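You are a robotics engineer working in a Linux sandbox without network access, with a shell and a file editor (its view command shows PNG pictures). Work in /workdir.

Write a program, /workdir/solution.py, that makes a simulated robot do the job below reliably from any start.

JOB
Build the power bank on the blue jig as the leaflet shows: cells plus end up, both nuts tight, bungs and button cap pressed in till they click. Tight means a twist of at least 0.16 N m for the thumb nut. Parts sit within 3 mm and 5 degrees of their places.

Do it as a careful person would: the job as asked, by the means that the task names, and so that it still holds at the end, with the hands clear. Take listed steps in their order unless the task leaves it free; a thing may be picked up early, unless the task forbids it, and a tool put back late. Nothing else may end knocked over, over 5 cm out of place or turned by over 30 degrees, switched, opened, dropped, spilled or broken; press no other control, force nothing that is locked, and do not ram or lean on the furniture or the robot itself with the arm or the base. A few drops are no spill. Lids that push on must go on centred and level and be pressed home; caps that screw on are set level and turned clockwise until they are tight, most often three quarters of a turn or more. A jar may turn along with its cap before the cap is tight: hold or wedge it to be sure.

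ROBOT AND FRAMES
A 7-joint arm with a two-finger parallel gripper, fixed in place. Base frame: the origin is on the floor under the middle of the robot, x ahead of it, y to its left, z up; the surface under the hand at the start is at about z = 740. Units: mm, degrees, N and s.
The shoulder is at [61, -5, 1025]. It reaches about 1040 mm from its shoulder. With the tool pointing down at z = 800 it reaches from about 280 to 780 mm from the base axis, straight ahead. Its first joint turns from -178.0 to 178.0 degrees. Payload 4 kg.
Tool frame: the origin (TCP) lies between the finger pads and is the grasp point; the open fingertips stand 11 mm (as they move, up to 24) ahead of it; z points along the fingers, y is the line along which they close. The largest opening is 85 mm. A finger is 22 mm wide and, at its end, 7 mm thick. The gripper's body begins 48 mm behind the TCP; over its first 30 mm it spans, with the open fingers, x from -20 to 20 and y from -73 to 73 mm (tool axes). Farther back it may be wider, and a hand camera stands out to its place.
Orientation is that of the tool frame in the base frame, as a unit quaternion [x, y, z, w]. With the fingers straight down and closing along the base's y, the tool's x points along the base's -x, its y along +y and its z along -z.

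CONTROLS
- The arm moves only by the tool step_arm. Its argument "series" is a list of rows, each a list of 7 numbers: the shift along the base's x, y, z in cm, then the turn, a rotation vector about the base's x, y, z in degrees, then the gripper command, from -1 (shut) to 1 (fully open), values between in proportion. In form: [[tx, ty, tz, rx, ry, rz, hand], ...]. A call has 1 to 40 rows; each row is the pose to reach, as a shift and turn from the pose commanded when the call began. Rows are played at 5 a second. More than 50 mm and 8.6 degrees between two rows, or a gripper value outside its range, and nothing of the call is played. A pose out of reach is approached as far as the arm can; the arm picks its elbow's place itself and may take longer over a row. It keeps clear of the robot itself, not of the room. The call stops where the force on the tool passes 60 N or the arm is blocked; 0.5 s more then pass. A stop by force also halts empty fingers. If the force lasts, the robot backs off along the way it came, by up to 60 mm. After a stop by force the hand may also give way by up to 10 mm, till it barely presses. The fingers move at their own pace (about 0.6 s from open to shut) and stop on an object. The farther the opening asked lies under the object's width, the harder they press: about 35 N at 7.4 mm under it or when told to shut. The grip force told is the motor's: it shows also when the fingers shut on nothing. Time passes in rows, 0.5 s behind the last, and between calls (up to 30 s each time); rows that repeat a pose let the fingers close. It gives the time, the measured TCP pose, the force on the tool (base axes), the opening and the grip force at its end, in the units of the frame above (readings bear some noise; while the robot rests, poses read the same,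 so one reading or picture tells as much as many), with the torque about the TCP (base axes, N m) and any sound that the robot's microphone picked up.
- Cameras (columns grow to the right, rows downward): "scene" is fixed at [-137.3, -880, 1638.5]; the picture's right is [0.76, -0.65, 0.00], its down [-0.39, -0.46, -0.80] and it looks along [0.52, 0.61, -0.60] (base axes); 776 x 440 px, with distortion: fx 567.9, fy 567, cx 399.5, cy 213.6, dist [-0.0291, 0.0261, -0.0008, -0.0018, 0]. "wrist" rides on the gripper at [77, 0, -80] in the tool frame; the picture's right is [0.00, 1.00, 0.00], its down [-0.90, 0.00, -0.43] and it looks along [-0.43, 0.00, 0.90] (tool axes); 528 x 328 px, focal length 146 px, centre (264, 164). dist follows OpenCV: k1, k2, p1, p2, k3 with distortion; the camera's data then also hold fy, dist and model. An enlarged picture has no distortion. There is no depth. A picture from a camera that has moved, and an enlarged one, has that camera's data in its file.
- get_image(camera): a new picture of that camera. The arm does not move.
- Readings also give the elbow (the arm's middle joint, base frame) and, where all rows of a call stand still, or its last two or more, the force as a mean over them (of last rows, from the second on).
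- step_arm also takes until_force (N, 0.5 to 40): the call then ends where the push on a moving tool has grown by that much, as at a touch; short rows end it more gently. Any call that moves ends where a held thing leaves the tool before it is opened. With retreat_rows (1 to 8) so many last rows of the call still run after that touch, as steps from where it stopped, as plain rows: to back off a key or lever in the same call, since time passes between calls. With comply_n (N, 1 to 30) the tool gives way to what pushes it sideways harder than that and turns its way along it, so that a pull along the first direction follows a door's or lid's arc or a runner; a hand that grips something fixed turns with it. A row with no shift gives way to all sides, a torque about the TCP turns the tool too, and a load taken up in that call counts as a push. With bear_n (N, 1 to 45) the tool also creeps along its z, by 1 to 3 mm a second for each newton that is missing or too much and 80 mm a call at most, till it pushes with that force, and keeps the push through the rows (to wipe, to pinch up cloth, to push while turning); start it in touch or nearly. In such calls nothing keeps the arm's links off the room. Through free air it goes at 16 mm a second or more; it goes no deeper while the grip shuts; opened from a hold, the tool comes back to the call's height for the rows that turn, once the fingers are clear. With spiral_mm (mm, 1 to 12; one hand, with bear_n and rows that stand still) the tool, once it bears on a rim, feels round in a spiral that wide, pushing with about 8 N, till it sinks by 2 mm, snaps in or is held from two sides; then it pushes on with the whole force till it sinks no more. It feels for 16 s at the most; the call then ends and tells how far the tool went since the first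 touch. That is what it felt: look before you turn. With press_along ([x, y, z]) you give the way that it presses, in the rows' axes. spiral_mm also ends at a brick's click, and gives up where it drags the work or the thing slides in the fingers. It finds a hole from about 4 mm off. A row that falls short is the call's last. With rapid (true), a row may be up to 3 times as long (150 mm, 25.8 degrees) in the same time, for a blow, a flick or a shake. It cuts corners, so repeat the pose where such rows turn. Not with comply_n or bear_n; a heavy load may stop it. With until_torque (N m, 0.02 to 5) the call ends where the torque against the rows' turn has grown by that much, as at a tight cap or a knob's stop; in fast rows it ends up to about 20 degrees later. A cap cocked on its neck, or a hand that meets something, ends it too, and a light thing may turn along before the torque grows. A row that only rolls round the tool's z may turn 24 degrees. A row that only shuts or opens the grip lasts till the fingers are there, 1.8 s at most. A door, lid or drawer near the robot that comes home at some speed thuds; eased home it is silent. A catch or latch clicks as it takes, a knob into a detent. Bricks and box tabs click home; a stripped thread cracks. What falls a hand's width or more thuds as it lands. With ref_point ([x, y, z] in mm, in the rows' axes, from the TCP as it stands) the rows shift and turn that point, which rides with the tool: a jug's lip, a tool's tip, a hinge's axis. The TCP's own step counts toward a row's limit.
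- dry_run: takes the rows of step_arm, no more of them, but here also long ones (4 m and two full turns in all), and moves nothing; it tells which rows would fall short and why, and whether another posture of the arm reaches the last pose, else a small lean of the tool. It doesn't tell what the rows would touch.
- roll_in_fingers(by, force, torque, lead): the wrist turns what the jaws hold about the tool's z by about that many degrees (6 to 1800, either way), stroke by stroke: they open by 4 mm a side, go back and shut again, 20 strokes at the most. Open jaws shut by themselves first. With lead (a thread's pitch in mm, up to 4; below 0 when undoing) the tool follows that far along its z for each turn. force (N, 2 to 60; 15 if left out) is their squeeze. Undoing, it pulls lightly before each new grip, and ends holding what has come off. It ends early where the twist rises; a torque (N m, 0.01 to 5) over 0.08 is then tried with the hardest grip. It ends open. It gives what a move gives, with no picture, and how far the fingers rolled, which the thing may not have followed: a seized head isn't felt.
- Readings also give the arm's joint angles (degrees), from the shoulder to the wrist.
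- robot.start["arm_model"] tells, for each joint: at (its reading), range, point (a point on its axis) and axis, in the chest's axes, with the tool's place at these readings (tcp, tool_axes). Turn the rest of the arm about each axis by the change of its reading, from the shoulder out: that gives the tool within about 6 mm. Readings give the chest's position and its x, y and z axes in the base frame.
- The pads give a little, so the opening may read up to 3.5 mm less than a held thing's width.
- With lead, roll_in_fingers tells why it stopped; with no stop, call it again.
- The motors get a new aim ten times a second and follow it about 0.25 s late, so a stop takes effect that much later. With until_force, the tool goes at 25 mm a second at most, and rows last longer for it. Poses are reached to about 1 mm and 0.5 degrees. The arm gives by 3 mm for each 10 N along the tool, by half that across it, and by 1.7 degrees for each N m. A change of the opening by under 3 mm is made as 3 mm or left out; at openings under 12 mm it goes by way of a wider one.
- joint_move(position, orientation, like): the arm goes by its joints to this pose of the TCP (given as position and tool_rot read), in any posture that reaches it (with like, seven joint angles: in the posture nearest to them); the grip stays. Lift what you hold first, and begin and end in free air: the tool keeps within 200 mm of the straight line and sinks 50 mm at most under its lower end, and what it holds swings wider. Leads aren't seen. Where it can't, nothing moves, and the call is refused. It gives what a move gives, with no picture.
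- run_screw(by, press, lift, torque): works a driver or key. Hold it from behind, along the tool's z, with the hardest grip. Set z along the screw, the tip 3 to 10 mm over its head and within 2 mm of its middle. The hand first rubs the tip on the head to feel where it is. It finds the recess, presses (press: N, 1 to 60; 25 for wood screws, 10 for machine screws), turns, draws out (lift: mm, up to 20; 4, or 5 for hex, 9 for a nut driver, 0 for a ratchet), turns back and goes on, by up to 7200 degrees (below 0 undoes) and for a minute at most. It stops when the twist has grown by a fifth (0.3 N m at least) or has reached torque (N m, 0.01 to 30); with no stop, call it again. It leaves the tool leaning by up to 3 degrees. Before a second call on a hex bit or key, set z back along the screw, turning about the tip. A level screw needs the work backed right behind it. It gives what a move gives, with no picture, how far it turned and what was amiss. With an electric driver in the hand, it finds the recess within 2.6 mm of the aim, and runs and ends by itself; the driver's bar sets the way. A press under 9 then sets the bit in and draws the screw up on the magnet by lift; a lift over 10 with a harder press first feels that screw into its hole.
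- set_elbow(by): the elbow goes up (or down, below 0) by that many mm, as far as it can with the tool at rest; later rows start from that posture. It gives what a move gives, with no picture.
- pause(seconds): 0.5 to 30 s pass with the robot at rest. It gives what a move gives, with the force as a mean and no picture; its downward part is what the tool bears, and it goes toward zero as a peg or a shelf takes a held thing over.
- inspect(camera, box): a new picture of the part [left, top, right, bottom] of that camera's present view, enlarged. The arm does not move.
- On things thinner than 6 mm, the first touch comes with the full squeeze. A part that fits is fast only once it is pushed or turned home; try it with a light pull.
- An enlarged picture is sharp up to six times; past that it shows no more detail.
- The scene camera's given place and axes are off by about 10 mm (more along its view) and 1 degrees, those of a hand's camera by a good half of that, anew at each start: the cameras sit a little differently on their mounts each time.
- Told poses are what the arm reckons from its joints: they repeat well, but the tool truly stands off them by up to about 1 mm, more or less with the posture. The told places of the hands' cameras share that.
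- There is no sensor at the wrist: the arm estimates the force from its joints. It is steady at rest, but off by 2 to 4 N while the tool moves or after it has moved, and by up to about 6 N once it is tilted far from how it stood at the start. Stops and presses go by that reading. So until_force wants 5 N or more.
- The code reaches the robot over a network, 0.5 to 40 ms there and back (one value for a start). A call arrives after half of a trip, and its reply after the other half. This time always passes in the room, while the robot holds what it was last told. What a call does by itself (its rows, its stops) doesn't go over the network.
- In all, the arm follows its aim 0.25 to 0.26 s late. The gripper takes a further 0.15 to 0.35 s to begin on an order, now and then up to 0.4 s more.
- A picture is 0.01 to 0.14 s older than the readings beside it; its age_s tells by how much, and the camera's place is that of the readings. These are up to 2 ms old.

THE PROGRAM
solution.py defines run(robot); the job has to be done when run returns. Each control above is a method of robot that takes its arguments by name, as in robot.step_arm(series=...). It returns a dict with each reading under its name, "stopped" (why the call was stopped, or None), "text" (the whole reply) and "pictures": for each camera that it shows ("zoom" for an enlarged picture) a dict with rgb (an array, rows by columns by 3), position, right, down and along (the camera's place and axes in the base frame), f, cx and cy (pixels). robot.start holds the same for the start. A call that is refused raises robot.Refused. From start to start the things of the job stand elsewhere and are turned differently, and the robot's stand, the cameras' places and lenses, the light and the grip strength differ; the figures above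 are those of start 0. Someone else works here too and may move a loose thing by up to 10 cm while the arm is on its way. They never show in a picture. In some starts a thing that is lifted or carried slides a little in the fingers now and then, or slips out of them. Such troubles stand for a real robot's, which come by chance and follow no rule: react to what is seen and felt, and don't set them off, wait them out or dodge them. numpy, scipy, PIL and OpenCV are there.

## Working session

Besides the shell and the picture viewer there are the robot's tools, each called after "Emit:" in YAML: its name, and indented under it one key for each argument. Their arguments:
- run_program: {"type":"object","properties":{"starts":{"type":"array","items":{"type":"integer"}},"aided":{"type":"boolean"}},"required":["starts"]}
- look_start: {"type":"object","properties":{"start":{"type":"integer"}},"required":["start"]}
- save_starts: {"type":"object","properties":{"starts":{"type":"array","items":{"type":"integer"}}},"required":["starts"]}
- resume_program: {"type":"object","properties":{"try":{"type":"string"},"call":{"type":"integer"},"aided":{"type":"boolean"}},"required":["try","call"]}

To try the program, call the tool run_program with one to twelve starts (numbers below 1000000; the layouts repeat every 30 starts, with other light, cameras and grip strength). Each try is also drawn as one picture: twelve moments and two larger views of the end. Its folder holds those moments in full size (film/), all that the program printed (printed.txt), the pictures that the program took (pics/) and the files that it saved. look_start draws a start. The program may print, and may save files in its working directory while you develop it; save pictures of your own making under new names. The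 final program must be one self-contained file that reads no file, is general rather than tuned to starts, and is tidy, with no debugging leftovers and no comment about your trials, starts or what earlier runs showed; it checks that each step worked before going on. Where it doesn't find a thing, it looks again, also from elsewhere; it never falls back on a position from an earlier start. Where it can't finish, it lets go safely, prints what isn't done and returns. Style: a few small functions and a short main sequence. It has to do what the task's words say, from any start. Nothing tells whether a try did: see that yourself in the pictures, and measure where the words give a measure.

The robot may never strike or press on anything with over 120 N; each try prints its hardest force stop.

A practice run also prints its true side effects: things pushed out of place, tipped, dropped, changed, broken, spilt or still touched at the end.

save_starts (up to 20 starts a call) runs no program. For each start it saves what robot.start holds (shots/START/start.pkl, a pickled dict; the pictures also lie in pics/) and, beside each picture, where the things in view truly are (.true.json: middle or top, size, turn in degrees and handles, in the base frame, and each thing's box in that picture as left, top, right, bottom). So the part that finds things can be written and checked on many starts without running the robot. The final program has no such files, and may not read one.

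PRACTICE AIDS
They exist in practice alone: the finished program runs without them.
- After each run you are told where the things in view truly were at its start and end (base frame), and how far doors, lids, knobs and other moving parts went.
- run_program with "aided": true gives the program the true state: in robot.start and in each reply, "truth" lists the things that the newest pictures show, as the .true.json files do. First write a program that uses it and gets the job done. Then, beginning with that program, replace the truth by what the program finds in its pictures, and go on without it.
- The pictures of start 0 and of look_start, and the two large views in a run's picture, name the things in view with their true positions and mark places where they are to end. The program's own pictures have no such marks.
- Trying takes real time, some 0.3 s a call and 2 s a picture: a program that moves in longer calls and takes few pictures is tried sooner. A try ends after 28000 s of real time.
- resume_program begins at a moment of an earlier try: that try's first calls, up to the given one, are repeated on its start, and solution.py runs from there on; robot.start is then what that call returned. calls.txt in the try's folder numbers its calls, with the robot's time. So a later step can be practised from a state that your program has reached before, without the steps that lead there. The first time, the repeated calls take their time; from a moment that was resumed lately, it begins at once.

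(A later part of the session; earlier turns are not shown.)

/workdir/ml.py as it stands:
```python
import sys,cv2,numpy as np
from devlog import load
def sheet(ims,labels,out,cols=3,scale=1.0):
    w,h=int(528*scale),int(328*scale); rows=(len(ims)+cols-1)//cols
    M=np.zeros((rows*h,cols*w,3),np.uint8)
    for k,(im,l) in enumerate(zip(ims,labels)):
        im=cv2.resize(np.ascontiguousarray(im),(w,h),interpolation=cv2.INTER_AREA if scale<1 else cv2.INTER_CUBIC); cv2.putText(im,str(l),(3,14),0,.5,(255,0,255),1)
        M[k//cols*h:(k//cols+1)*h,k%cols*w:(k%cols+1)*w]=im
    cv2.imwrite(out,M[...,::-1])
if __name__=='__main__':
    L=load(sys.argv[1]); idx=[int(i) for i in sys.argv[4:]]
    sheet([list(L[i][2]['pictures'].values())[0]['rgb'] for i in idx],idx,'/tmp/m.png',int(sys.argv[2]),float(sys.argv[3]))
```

View /tmp/m.png

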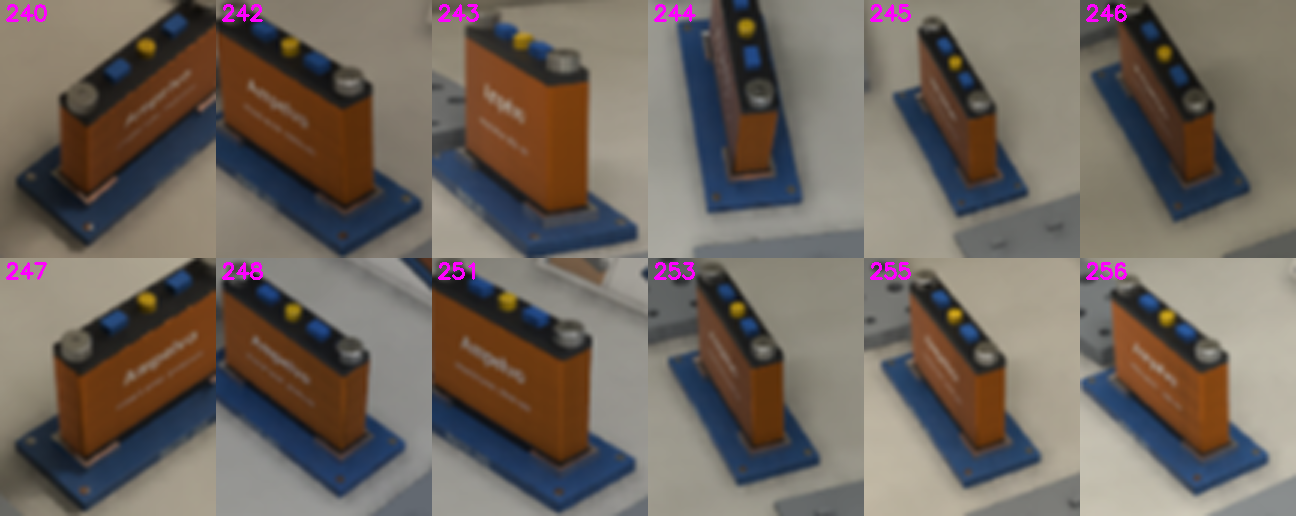

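View /tmp/n.png

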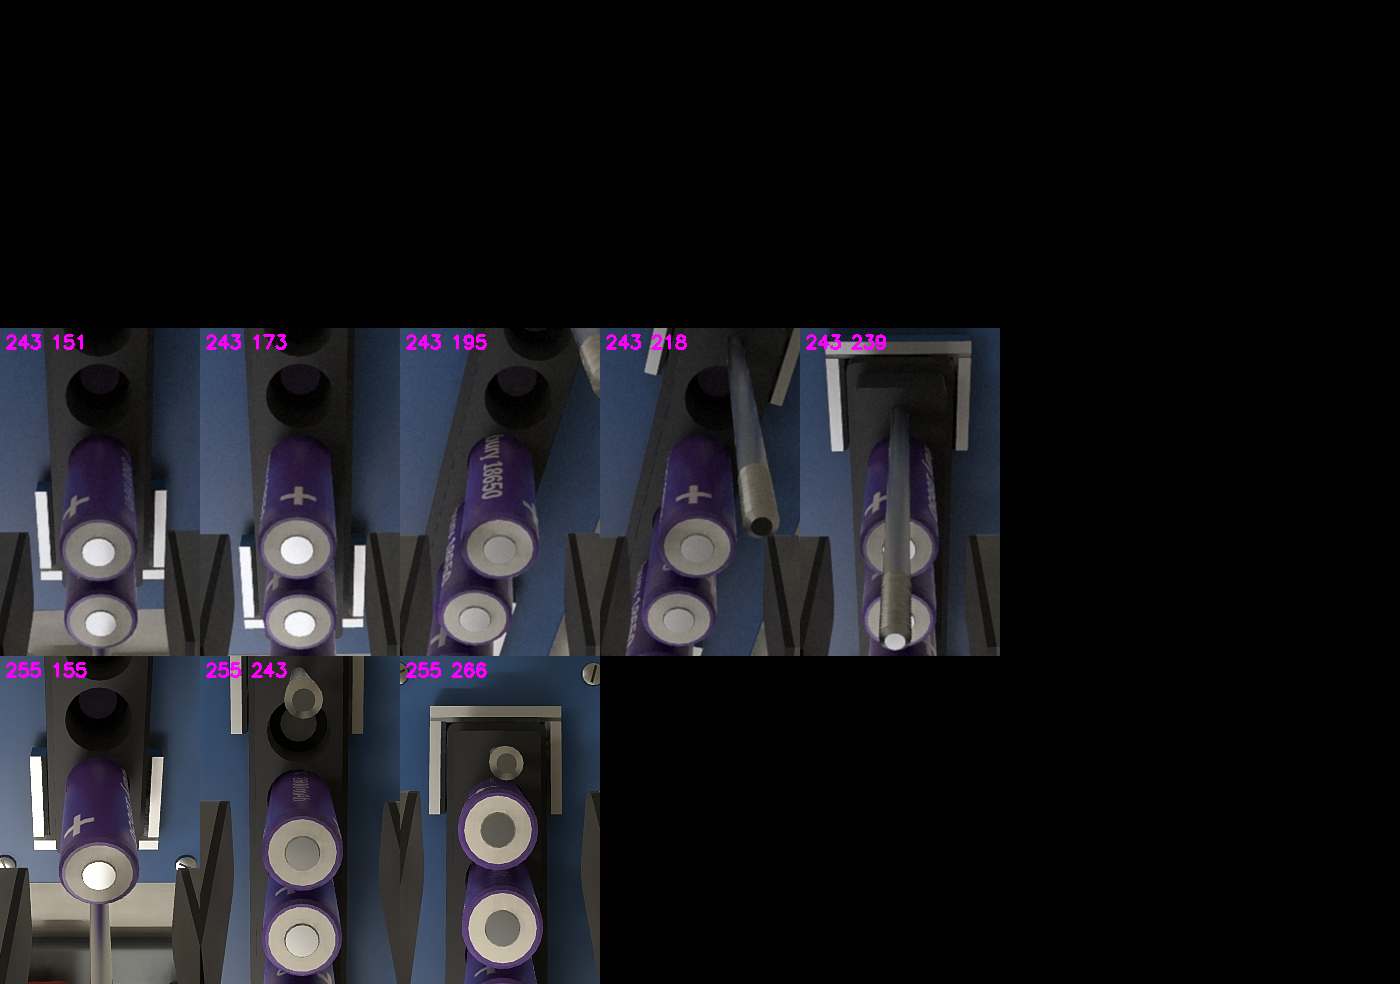

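```bash
cd /workdir && cmp solution.py old/final_034.py && echo same && rm -f /tmp/m.png && timeout 60 python pz.py 035_start240 8 0.38 100-400; ls -la /tmp/m.png; cat pz.py | head -40
```

```text
same
104 [547.4 -48.7 854.7] z [ 0. -0. -1.] x [ 0.  1. -0.] post [-6. 36. -0. 94.  0. 50. 95.]
106 [456.2 143.9 886.3] z [ 0.12  0.13 -0.99] x [0.68 0.72 0.17] post [ 16.  22.   0. 114.  -9.  36.  37.]
108 [316.2 269.4 916. ] z [ 0.12  0.13 -0.99] x [0.68 0.72 0.17] post [ 46.  12.   0. 121.  -0.  37.   1.]
110 [182.6 402.7 886.6] z [ 0.11  0.13 -0.99] x [0.68 0.72 0.17] post [ 77.  21.   0. 114.   8.  36. -36.]
112 [382.1 339.  837.3] z [ 0.  0. -1.] x [0.66 0.75 0.  ] post [46. 35.  0. 99.  0. 45.  2.]
120 [ 525.6  -37.3 1006.5] z [ 0.14  0.1  -0.99] x [0.81 0.57 0.17] post [-9. 19. -0. 92. -8. 62. 47.]
122 [ 331.5  189.8 1024.1] z [ 0.21  0.15 -0.97] x [0.79 0.56 0.26] post [ 35.  -5.   0. 118.  -0.  53.   0.]
124 [ 183.5  449.  1005.5] z [ 0.15  0.1  -0.98] x [0.81 0.56 0.18] post [ 80.  18.   0.  93.   8.  62. -48.]
126 [479.2 209.8 863.8] z [ 0.11  0.13 -0.99] x [0.63 0.76 0.17] post [ 24.  29.   0. 107.  -8.  36.  33.]
128 [330.4 325.7 893.4] z [ 0.11  0.14 -0.98] x [0.63 0.76 0.17] post [ 50.  20.   0. 114.  -0.  35.   0.]
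130 [189.  449.7 863.3] z [ 0.11  0.13 -0.98] x [0.62 0.76 0.17] post [ 77.  29.   0. 108.   8.  35. -32.]
132 [400.2 406.4 797.3] z [-0.4  -0.3  -0.87] x [ 0.7   0.51 -0.5 ] post [ 47.  68.   0.  44.  -5.  98. -10.]
150 [ -28.3 -441.3 1006.7] z [ 0.08 -0.15 -0.99] x [ 0.49 -0.86  0.17] post [-106.   16.   -0.   95.   -8.   62.   49.]
152 [ 214.1 -268.7 1023.6] z [ 0.13 -0.23 -0.97] x [ 0.48 -0.84  0.26] post [-60.  -8.  -0. 121.   0.  53.  -0.]
154 [ 485.9 -145.1 1005.7] z [ 0.09 -0.15 -0.98] x [ 0.49 -0.85  0.18] post [-14.  16.  -0.  96.   8.  61. -50.]
156 [  98.2 -423.1  862.9] z [ 0.09 -0.15 -0.98] x [ 0.52 -0.84  0.17] post [-88.  24.  -0. 115.  -9.  32.  38.]
158 [ 255.9 -320.1  892.7] z [ 0.09 -0.15 -0.98] x [ 0.52 -0.84  0.17] post [-58.  15.  -0. 123.   0.  32.  -0.]
160 [ 418.6 -226.1  863. ] z [ 0.09 -0.15 -0.98] x [ 0.52 -0.84  0.17] post [-29.  24.  -0. 115.  10.  32. -38.]
162 [ 339.7 -418.5  798.6] z [-0.47  0.18 -0.86] x [ 0.77 -0.4  -0.5 ] post [-48.  61.  -0.  60.  13.  86.  17.]
165 [  98.3 -423.4  864. ] z [ 0.09 -0.15 -0.98] x [ 0.52 -0.84  0.17] post [-88.  24.  -0. 115.  -9.  32.  38.]
167 [ 256.1 -319.8  892.9] z [ 0.09 -0.15 -0.98] x [ 0.52 -0.84  0.17] post [-58.  15.  -0. 123.  -0.  32.   0.]
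169 [ 419.4 -226.5  863.9] z [ 0.09 -0.15 -0.98] x [ 0.52 -0.84  0.17] post [-29.  24.  -0. 115.   9.  32. -37.]
171 [  -5.3 -462.4  982.8] z [ 0.09 -0.15 -0.98] x [ 0.51 -0.84  0.17] post [-103.   20.   -0.   95.   -8.   58.   48.]
177 [ 233.  -283.2 1001. ] z [ 0.14 -0.22 -0.96] x [ 0.5  -0.82  0.26] post [-59.  -4.  -0. 121.  -0.  47.   0.]
179 [ 500.9 -151.1  983. ] z [ 0.09 -0.15 -0.98] x [ 0.51 -0.84  0.18] post [-14.  20.  -0.  96.   9.  58. -49.]
181 [ 155.2 -433.2  863.2] z [ 0.11 -0.14 -0.98] x [ 0.6  -0.78  0.18] post [-81.  26.  -0. 112.  -9.  33.  36.]
183 [ 301.3 -313.8  892.7] z [ 0.11 -0.14 -0.98] x [ 0.6  -0.78  0.18] post [-53.  17.  -0. 119.  -0.  33.   0.]
185 [ 453.7 -202.5  863.6] z [ 0.11 -0.14 -0.98] x [ 0.6  -0.78  0.17] post [-24.  26.  -0. 112.   9.  33. -35.]
187 [ 393.6 -396.4  796.2] z [-0.49  0.09 -0.87] x [ 0.85 -0.15 -0.5 ] post [-41.  62.  -0.  58.  15.  87.  26.]
198 [ 264.9 -386.7  872.9] z [ 0.83 -0.23 -0.5 ] x [ 0.48 -0.13  0.87] post [-100.   42.   -0.  131.   88.  -60.   -8.]
200 [ 265.6 -386.8  818.8] z [ 0.84 -0.23 -0.5 ] x [ 0.48 -0.13  0.87] post [-100.   51.   -0.  130.   84.  -60.    1.]
212 [  74.6 -405.5  887.4] z [ 0.09 -0.15 -0.98] x [ 0.49 -0.85  0.18] post [-92.  20.  -0. 117. -10.  35.  40.]
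214 [ 235.3 -307.   916.8] z [ 0.08 -0.15 -0.99] x [ 0.49 -0.85  0.17] post [-60.  10.  -0. 124.   0.  36.   0.]
216 [ 401.7 -218.4  887.3] z [ 0.09 -0.15 -0.99] x [ 0.49 -0.85  0.17] post [-29.  20.  -0. 117.   9.  35. -38.]
218 [ 283.1 -392.4  837.2] z [-0.  0. -1.] x [ 0.45 -0.89 -0.  ] post [-60.  34.  -0. 102.   0.  44.  -3.]
225 [546.7 -27.6 907.6] z [ 0.  0. -1.] x [0.01 1.   0.  ] post [-3. 32. -0. 90. -0. 58. 93.]
227 [546.7 -27.3 851.4] z [-0.  0. -1.] x [-0.  1.  0.] post [-3. 36. -0. 94.  0. 50. 93.]
232 [547.  -27.9 854.9] z [-0. -0. -1.] x [-0.  1. -0.] post [-3. 36. -0. 94.  0. 50. 93.]
234 [525.6  89.5 934.7] z [ 0.14  0.09 -0.99] x [0.81 0.56 0.17] post [  8.  23.   0. 100.  -5.  48.  29.]
236 [410.5 239.4 916. ] z [ 0.21  0.14 -0.97] x [0.8  0.54 0.26] post [ 34.  16.   0. 117.  -0.  32.  -0.]
238 [318.5 404.2 894.8] z [ 0.14  0.1  -0.99] x [0.81 0.55 0.17] post [ 60.  27.   0. 103.   6.  42. -30.]
240 [500.  300.5 845.4] z [-0.   -0.01 -1.  ] x [ 0.86  0.51 -0.01] post [34. 42.  0. 84.  0. 54. -4.]
247 [547.3  -6.9 906.4] z [-0. -0. -1.] x [ 0.01  1.   -0.  ] post [-1. 32. -0. 90.  0. 58. 90.]
249 [547.2  -6.6 851.2] z [-0. -0. -1.] x [ 0.01  1.   -0.  ] post [-1. 36. -0. 94.  0. 50. 90.]
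254 [547.   -6.8 854.6] z [ 0.01  0.   -1.  ] x [-0.  1.  0.] post [-1. 36. -0. 94. -0. 50. 91.]
257 [ 568.1 -160.1  886.9] z [ 0.17  0.01 -0.99] x [0.98 0.06 0.17] post [-20.  33.  -0.  93.  -5.  45.  26.]
259 [535.1  26.6 927.3] z [ 0.26  0.01 -0.97] x [0.96 0.05 0.26] post [  3.  20.   0. 107.   0.  37.  -0.]
261 [546.5 215.9 886.9] z [ 0.17  0.01 -0.99] x [0.98 0.05 0.17] post [ 26.  33.   0.  93.   5.  45. -27.]
263 [650.9  33.3 837.6] z [-0.  0. -1.] x [1.   0.08 0.  ] post [ 3. 49.  0. 70. -0. 61.  2.]
269 [547.4  15.8 906.2] z [ 0.  0. -1.] x [0.26 0.97 0.  ] post [ 2. 32.  0. 90. -0. 58. 73.]
271 [547.5  16.2 851.5] z [ 0.  0. -1.] x [0.26 0.97 0.  ] post [ 2. 36.  0. 94. -0. 50. 73.]
276 [546.9  16.2 854.9] z [ 0.  0. -1.] x [0.26 0.97 0.  ] post [ 2. 36.  0. 94. -0. 50. 73.]
278 [606.   41.3 887.5] z [ 0.15  0.07 -0.99] x [0.9  0.41 0.17] post [ 2. 35.  0. 90. -5. 47. 25.]
280 [511.7 205.7 907.9] z [ 0.23  0.1  -0.97] x [0.88 0.41 0.26] post [ 25.  25.   0. 105.   0.  36.   0.]
282 [449.3 383.5 887.2] z [ 0.16  0.07 -0.99] x [0.9  0.41 0.17] post [ 47.  35.   0.  90.   5.  46. -26.]
284 [613.1 250.6 837.3] z [-0. -0. -1.] x [ 0.93  0.36 -0.  ] post [24. 51.  0. 66.  0. 63. -3.]
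290 [547.3  37.1 906.8] z [-0.01  0.   -1.  ] x [0.26 0.96 0.  ] post [ 4. 32.  0. 90. -0. 59. 71.]
292 [547.6  38.  851.5] z [ 0. -0. -1.] x [ 0.26  0.97 -0.  ] post [ 5. 36.  0. 94.  0. 50. 70.]
297 [547.4  38.  854.6] z [ 0. -0. -1.] x [ 0.26  0.97 -0.  ] post [ 5. 36.  0. 94.  0. 50. 70.]
299 [730.2 229.8 878.5] z [ 0.21  0.14 -0.97] x [0.8  0.54 0.26] post [17. 53.  0. 56. -5. 57. 19.]
301 [599.2 367.5 886.7] z [ 0.35  0.24 -0.91] x [0.75 0.51 0.42] post [34. 39.  0. 87. -0. 29.  0.]
303 [517.7 540.5 879.1] z [ 0.22  0.15 -0.97] x [0.8  0.54 0.26] post [ 52.  52.   0.  57.   5.  56. -20.]
305 [706.1 440.3 837.5] z [ 0.3   0.17 -0.94] x [0.81 0.47 0.34] post [35. 63.  0. 43.  2. 54. -6.]
312 [547.4  54.2 905.9] z [ 0.    0.35 -0.94] x [0.   0.94 0.35] post [ -6.  33.  -0.  92. -24.  59. 109.]
314 [546.7  55.1 851. ] z [ 0.01  0.34 -0.94] x [0.   0.94 0.34] post [ -6.  38.  -0.  95. -26.  52. 113.]
319 [546.8  54.5 854.8] z [ 0.01  0.34 -0.94] x [0.   0.94 0.34] post [ -6.  37.  -0.  95. -26.  52. 113.]
321 [582.5 141.7 880.4] z [ 0.14  0.1  -0.98] x [0.81 0.56 0.17] post [13. 35.  0. 92. -6. 45. 26.]
323 [462.9 282.1 900.8] z [ 0.21  0.15 -0.97] x [0.79 0.55 0.25] post [ 35.  25.   0. 106.  -0.  34.   0.]
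325 [371.1 441.8 880.2] z [ 0.14  0.1  -0.98] x [0.81 0.57 0.17] post [ 57.  34.   0.  92.   5.  44. -26.]
327 [553.7 346.1 827.8] z [-0.  0. -1.] x [0.83 0.56 0.  ] post [35. 51.  0. 68. -0. 61. -1.]
334 [547.6 -69.  984.4] z [-0. -0. -1.] x [-0. -1.  0.] post [ -8.  28.  -0.  81.   0.  71. -82.]
336 [547.1 -69.1 929.3] z [-0. -0. -1.] x [-0. -1.  0.] post [ -8.  31.  -0.  87.   0.  62. -82.]
341 [547.2 -69.2 857.6] z [-0. -0. -1.] x [-0. -1.  0.] post [ -8.  36.  -0.  93.   0.  51. -82.]
344 [ 618.3 -105.2  872.9] z [ 0.17  0.03 -0.98] x [0.97 0.14 0.18] post [-13.  38.  -0.  87.  -5.  46.  24.]
346 [575.   73.5 893.6] z [ 0.25  0.04 -0.97] x [0.96 0.14 0.26] post [  8.  28.   0. 102.  -1.  35.   1.]
348 [565.8 257.2 873.2] z [ 0.17  0.03 -0.99] x [0.97 0.14 0.17] post [ 29.  38.   0.  87.   5.  46. -23.]
350 [685.3  88.4 819.5] z [-0. -0. -1.] x [ 0.98  0.18 -0.  ] post [ 8. 56.  0. 59.  0. 65.  2.]
358 [ 518.6 -233.4  997.1] z [ 0.17  0.03 -0.99] x [0.98 0.14 0.17] post [-31.  25.  -0.  85.  -7.  63.  42.]
360 [405.6  50.9 986.9] z [ 0.42  0.06 -0.91] x [0.9  0.13 0.42] post [  8.  -6.   0. 130.   0.  31.  -0.]
362 [431.  354.9 996.4] z [ 0.17  0.02 -0.98] x [0.97 0.15 0.18] post [ 48.  25.   0.  85.   7.  63. -42.]
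364 [684.2  52.6 855. ] z [ 0.16  0.07 -0.98] x [0.91 0.36 0.17] post [ 3. 46.  0. 74. -4. 51. 21.]
366 [600.1 216.3 875.7] z [ 0.24  0.1  -0.97] x [0.9  0.36 0.26] post [22. 36.  0. 90.  0. 38.  0.]
368 [548.1 392.8 854.7] z [ 0.16  0.07 -0.98] x [0.91 0.37 0.17] post [ 40.  46.   0.  74.   4.  51. -21.]
370 [678.1 271.8 797.1] z [ 0.41 -0.28 -0.87] x [ 0.71 -0.49  0.5 ] post [ 36.  57.   0.  69.  38.  50. -95.]
377 [311.5 379.3 856.2] z [-0.83  0.23 -0.5 ] x [ 0.48 -0.14 -0.86] post [ 31.  61.   0.  73. -39.  95. -32.]
379 [312.5 379.5 801.4] z [-0.83  0.23 -0.5 ] x [ 0.48 -0.14 -0.86] post [ 31.  67.   0.  72. -39.  91. -29.]
391 [401.9 213.7 873. ] z [ 0.09  0.15 -0.99] x [0.51 0.84 0.17] post [ 28.  21.   0. 118. -10.  33.  39.]
393 [241.6 302.2 902.7] z [ 0.09  0.15 -0.98] x [0.51 0.84 0.17] post [ 59.  12.   0. 125.   0.  33.  -0.]
395 [ 87.1 401.1 872.7] z [ 0.09  0.15 -0.99] x [0.51 0.84 0.17] post [ 90.  21.   0. 118.  10.  32. -39.]
397 [293.2 387.6 819.7] z [-0.  0. -1.] x [0.59 0.81 0.  ] post [ 59.  36.   0. 103.  -0.  41.  -5.]
-rw-r--r-- 1 agent agent 3246585 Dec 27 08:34 /tmp/m.png
"""pz.py run cols scale first last : sheet of the k-th zoom pictures with their tool poses"""
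import sys,glob,json,cv2,numpy as np
from ml import sheet
import core
def zooms(run):
    d=sorted(glob.glob('/workdir/runs/'+run+'*'))[0]
    F=sorted(glob.glob(d+'/pics/*_zoom.png'),key=lambda f:int(f.split('/')[-1].split('_')[0]))
    calls=[int(l.split()[0]) for l in open(d+'/calls.txt') if 'inspect' in l]
    return dict(zip(calls,F))
def tool(f):
    j=json.load(open(f[:-3]+'json')); e=np.eye(4); e[:3,:3]=np.array([j['right'],j['down'],j['along']]).T; e[:3,3]=j['position']
    return e@np.linalg.inv(core.MOUNT)
if __name__=='__main__':
    Z=zooms(sys.argv[1]); C=[]
    for a in sys.argv[4:]:
        lo,_,hi=a.partition('-'); C+=[c for c in Z if int(lo)<=c<=int(hi or lo)]
    for c in C:
        t=tool(Z[c]); print(c,t[:3,3].round(1),'z',t[:3,2].round(2),'x',t[:3,0].round(2),'post',core.posture(t).round(0))
    sheet([cv2.imread(Z[c])[...,::-1] for c in C],C,'/tmp/m.png',int(sys.argv[2]),float(sys.argv[3]))
```

View /tmp/m.png

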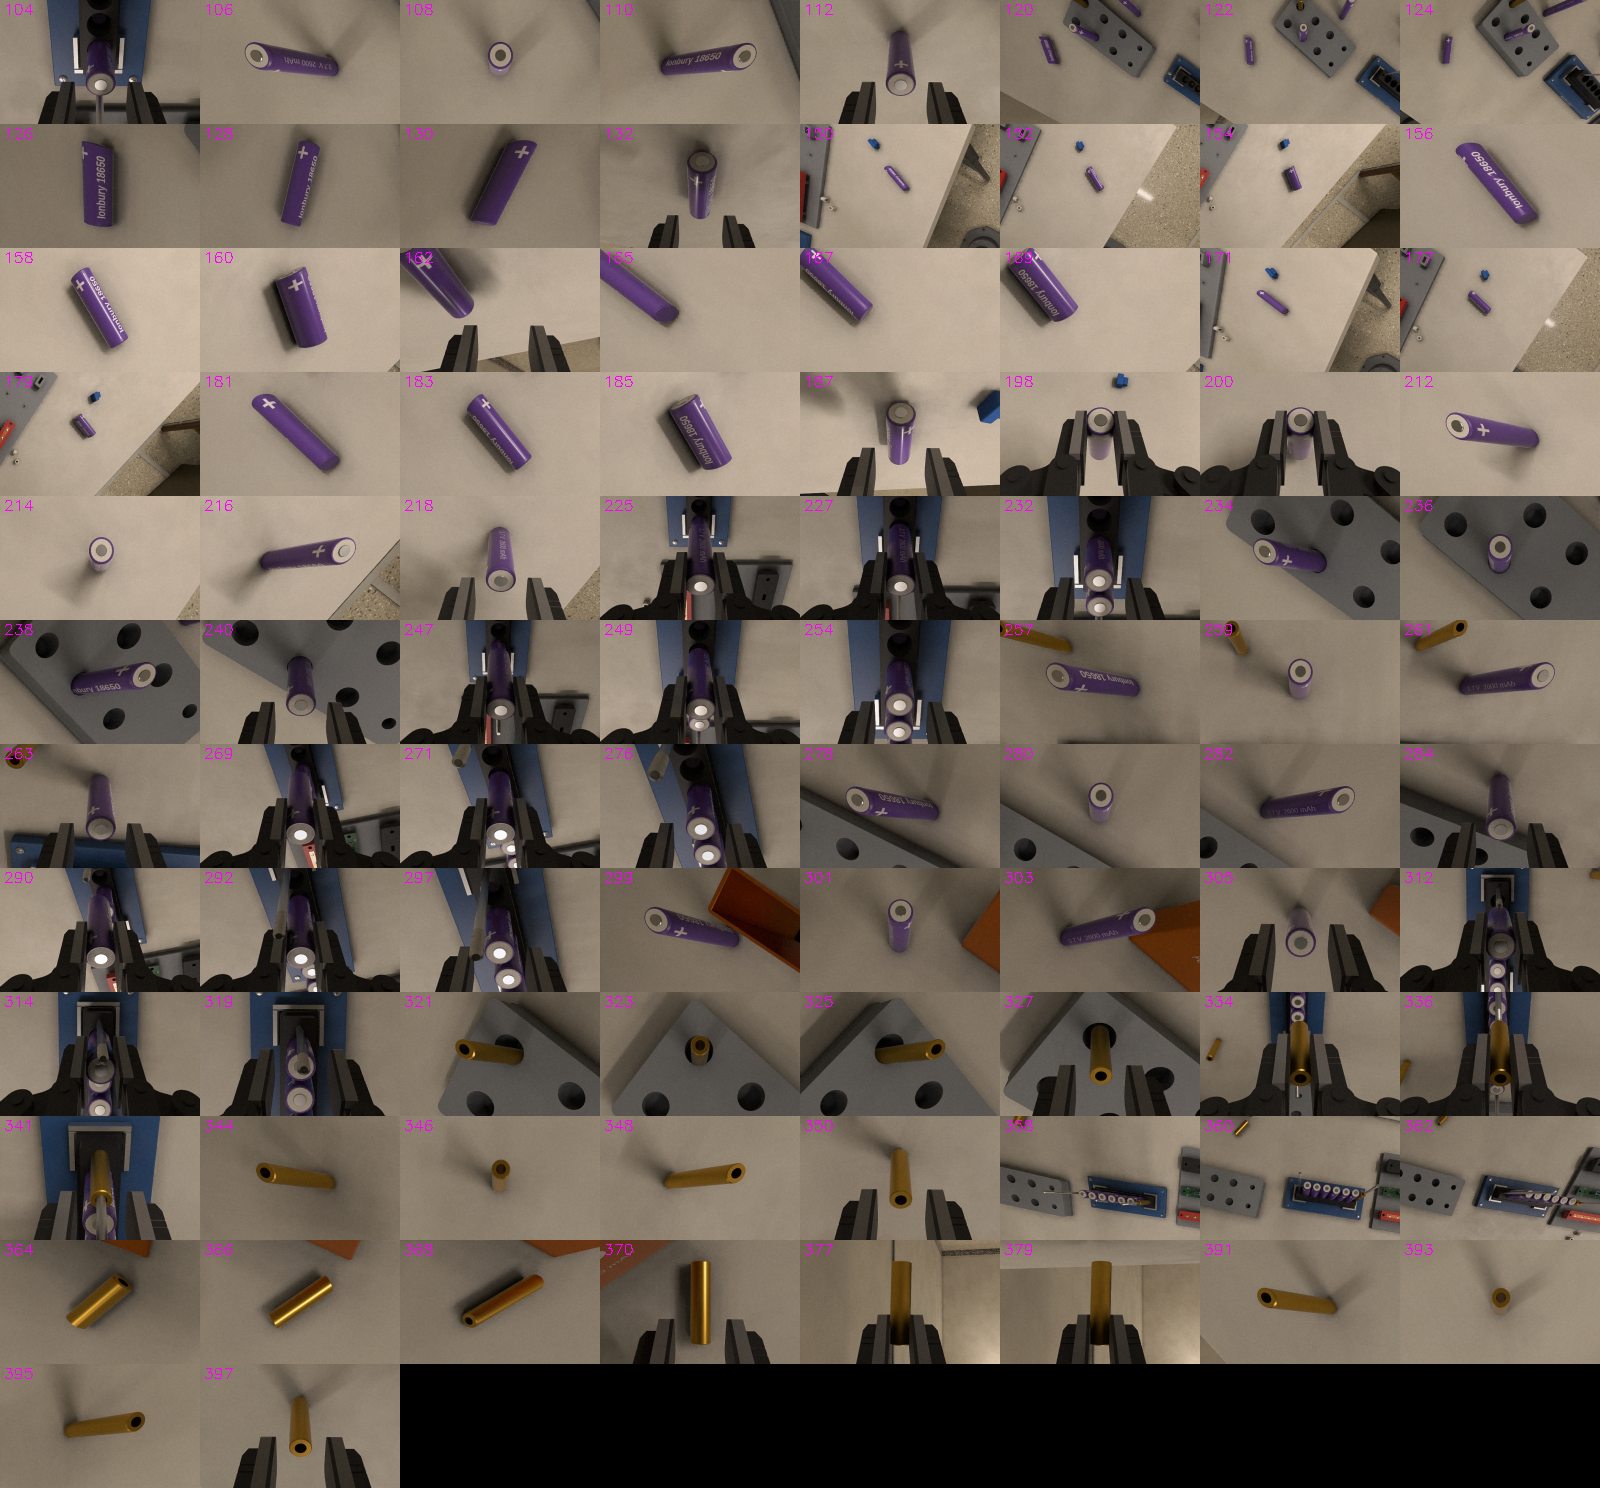

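```bash
cd /workdir; cat runs/035_start240*/printed.txt | head -60; ls runs | tail -30
```

```text
cell: stopped in row 10: the held thing left the tool; trying again
cell: stopped in row 4: the held thing left the tool; trying again
cell: the cell has moved; trying again
pillar: stopped in row 15: the held thing left the tool; trying again
sleeve: stopped in row 4: the held thing left the tool; trying again
bung: stopped in row 14: the held thing left the tool; trying again
The power bank is built.
033_start24
033_start25
033_start26
033_start27
033_start28
033_start29
034_start224
034_start50
034_start51
034_start52
034_start53
034_start54
034_start55
034_start56
034_start57
034_start58
034_start59
034_start80
035_start240
035_start242
035_start243
035_start244
035_start245
035_start246
035_start247
035_start248
035_start251
035_start253
035_start255
035_start256
```

```bash
cd /workdir && rm -f /tmp/m.png && timeout 60 python pz.py 035_start255 8 0.38 95-330 >/dev/null; cat runs/035_start255*/printed.txt; grep -h "trying again" runs/034_*/printed.txt runs/035_*/printed.txt | sed 's/stopped in row [0-9]*: //' | sort | uniq -c; grep -l "power bank is built" runs/034_*/printed.txt runs/035_*/printed.txt | wc -l
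```

```text
cell: stopped in row 5: the held thing left the tool; trying again
sleeve: stopped in row 4: the held thing left the tool; trying again
button cap: stopped in row 10: the held thing left the tool; trying again
button cap: stopped in row 10: the held thing left the tool; trying again
bung: stopped in row 10: the held thing left the tool; trying again
The power bank is built.
      1 board: the held thing left the tool; trying again
      2 bung: the bung has moved; trying again
      4 bung: the held thing left the tool; trying again
      2 button cap: the held thing left the tool; trying again
      1 cell: the cell has moved; trying again
      6 cell: the held thing left the tool; trying again
      1 pillar: the held thing left the tool; trying again
      1 pillar: the pillar has slipped in the fingers; trying again
      3 sleeve: the held thing left the tool; trying again
      2 spacer: the spacer has moved; trying again
      1 thumb nut: it found no thread, so it is upside down; trying again
      1 thumb nut: the held thing left the tool; trying again
      1 thumb nut: the thumb nut has moved; trying again
24
```

View /tmp/m.png

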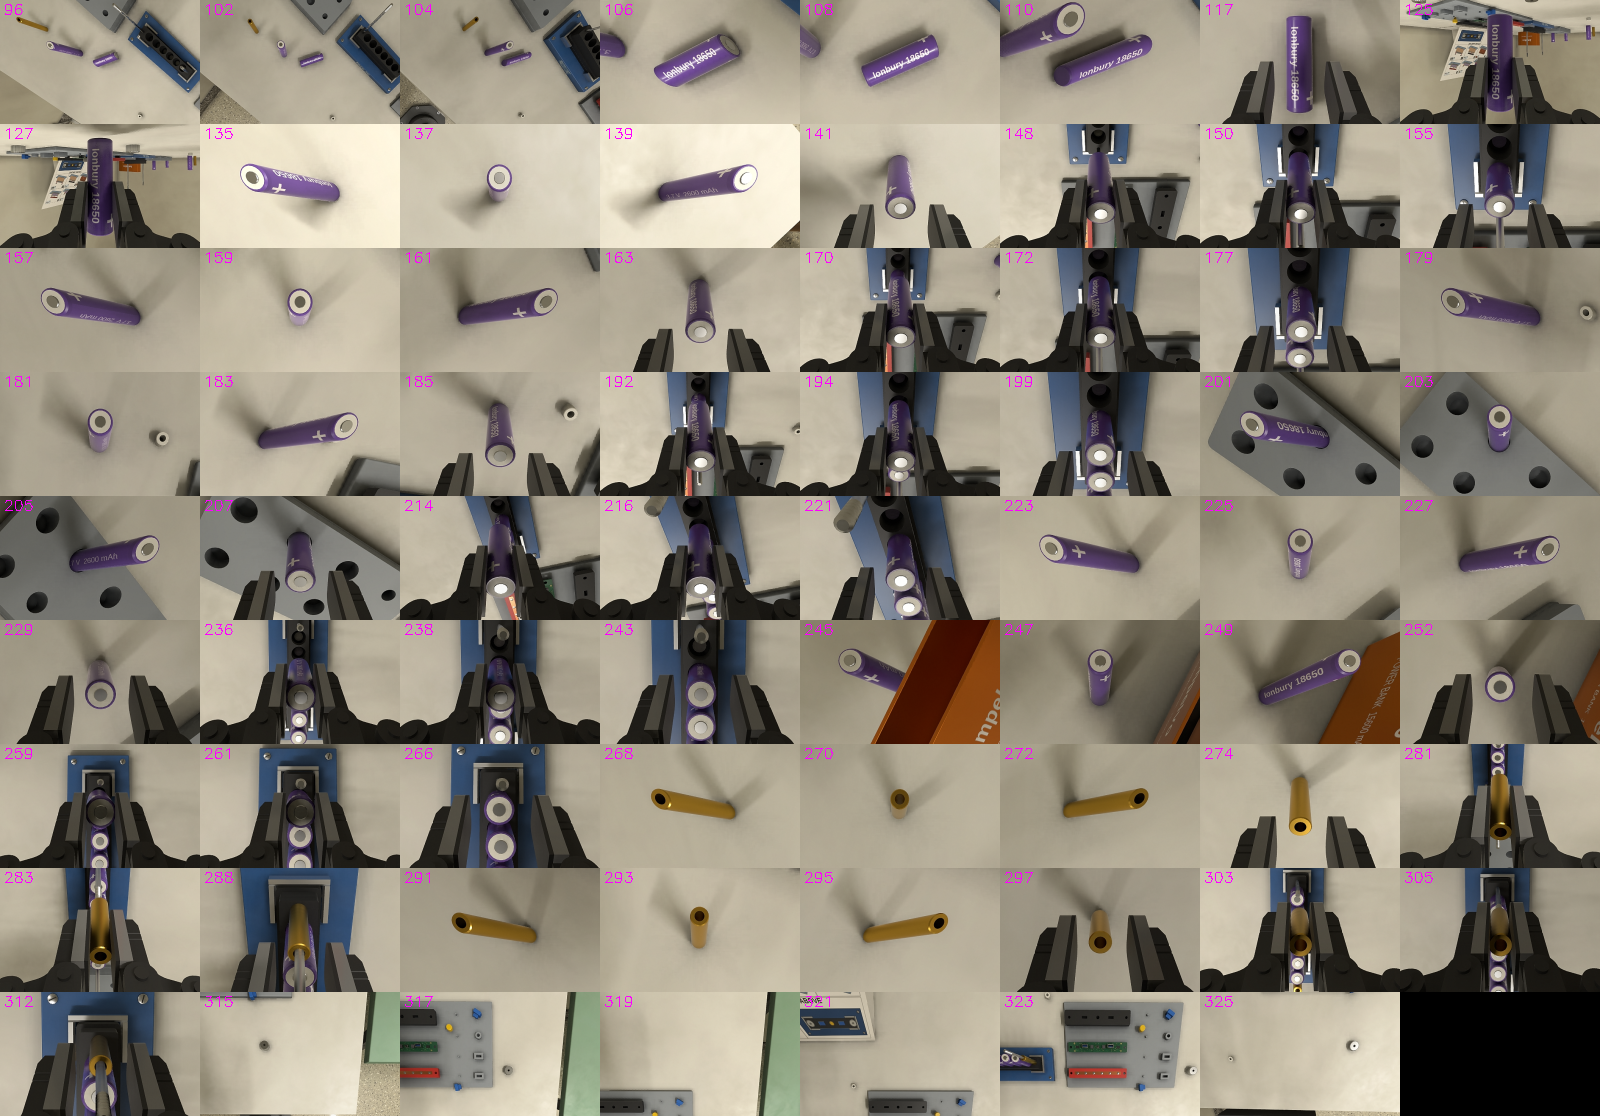

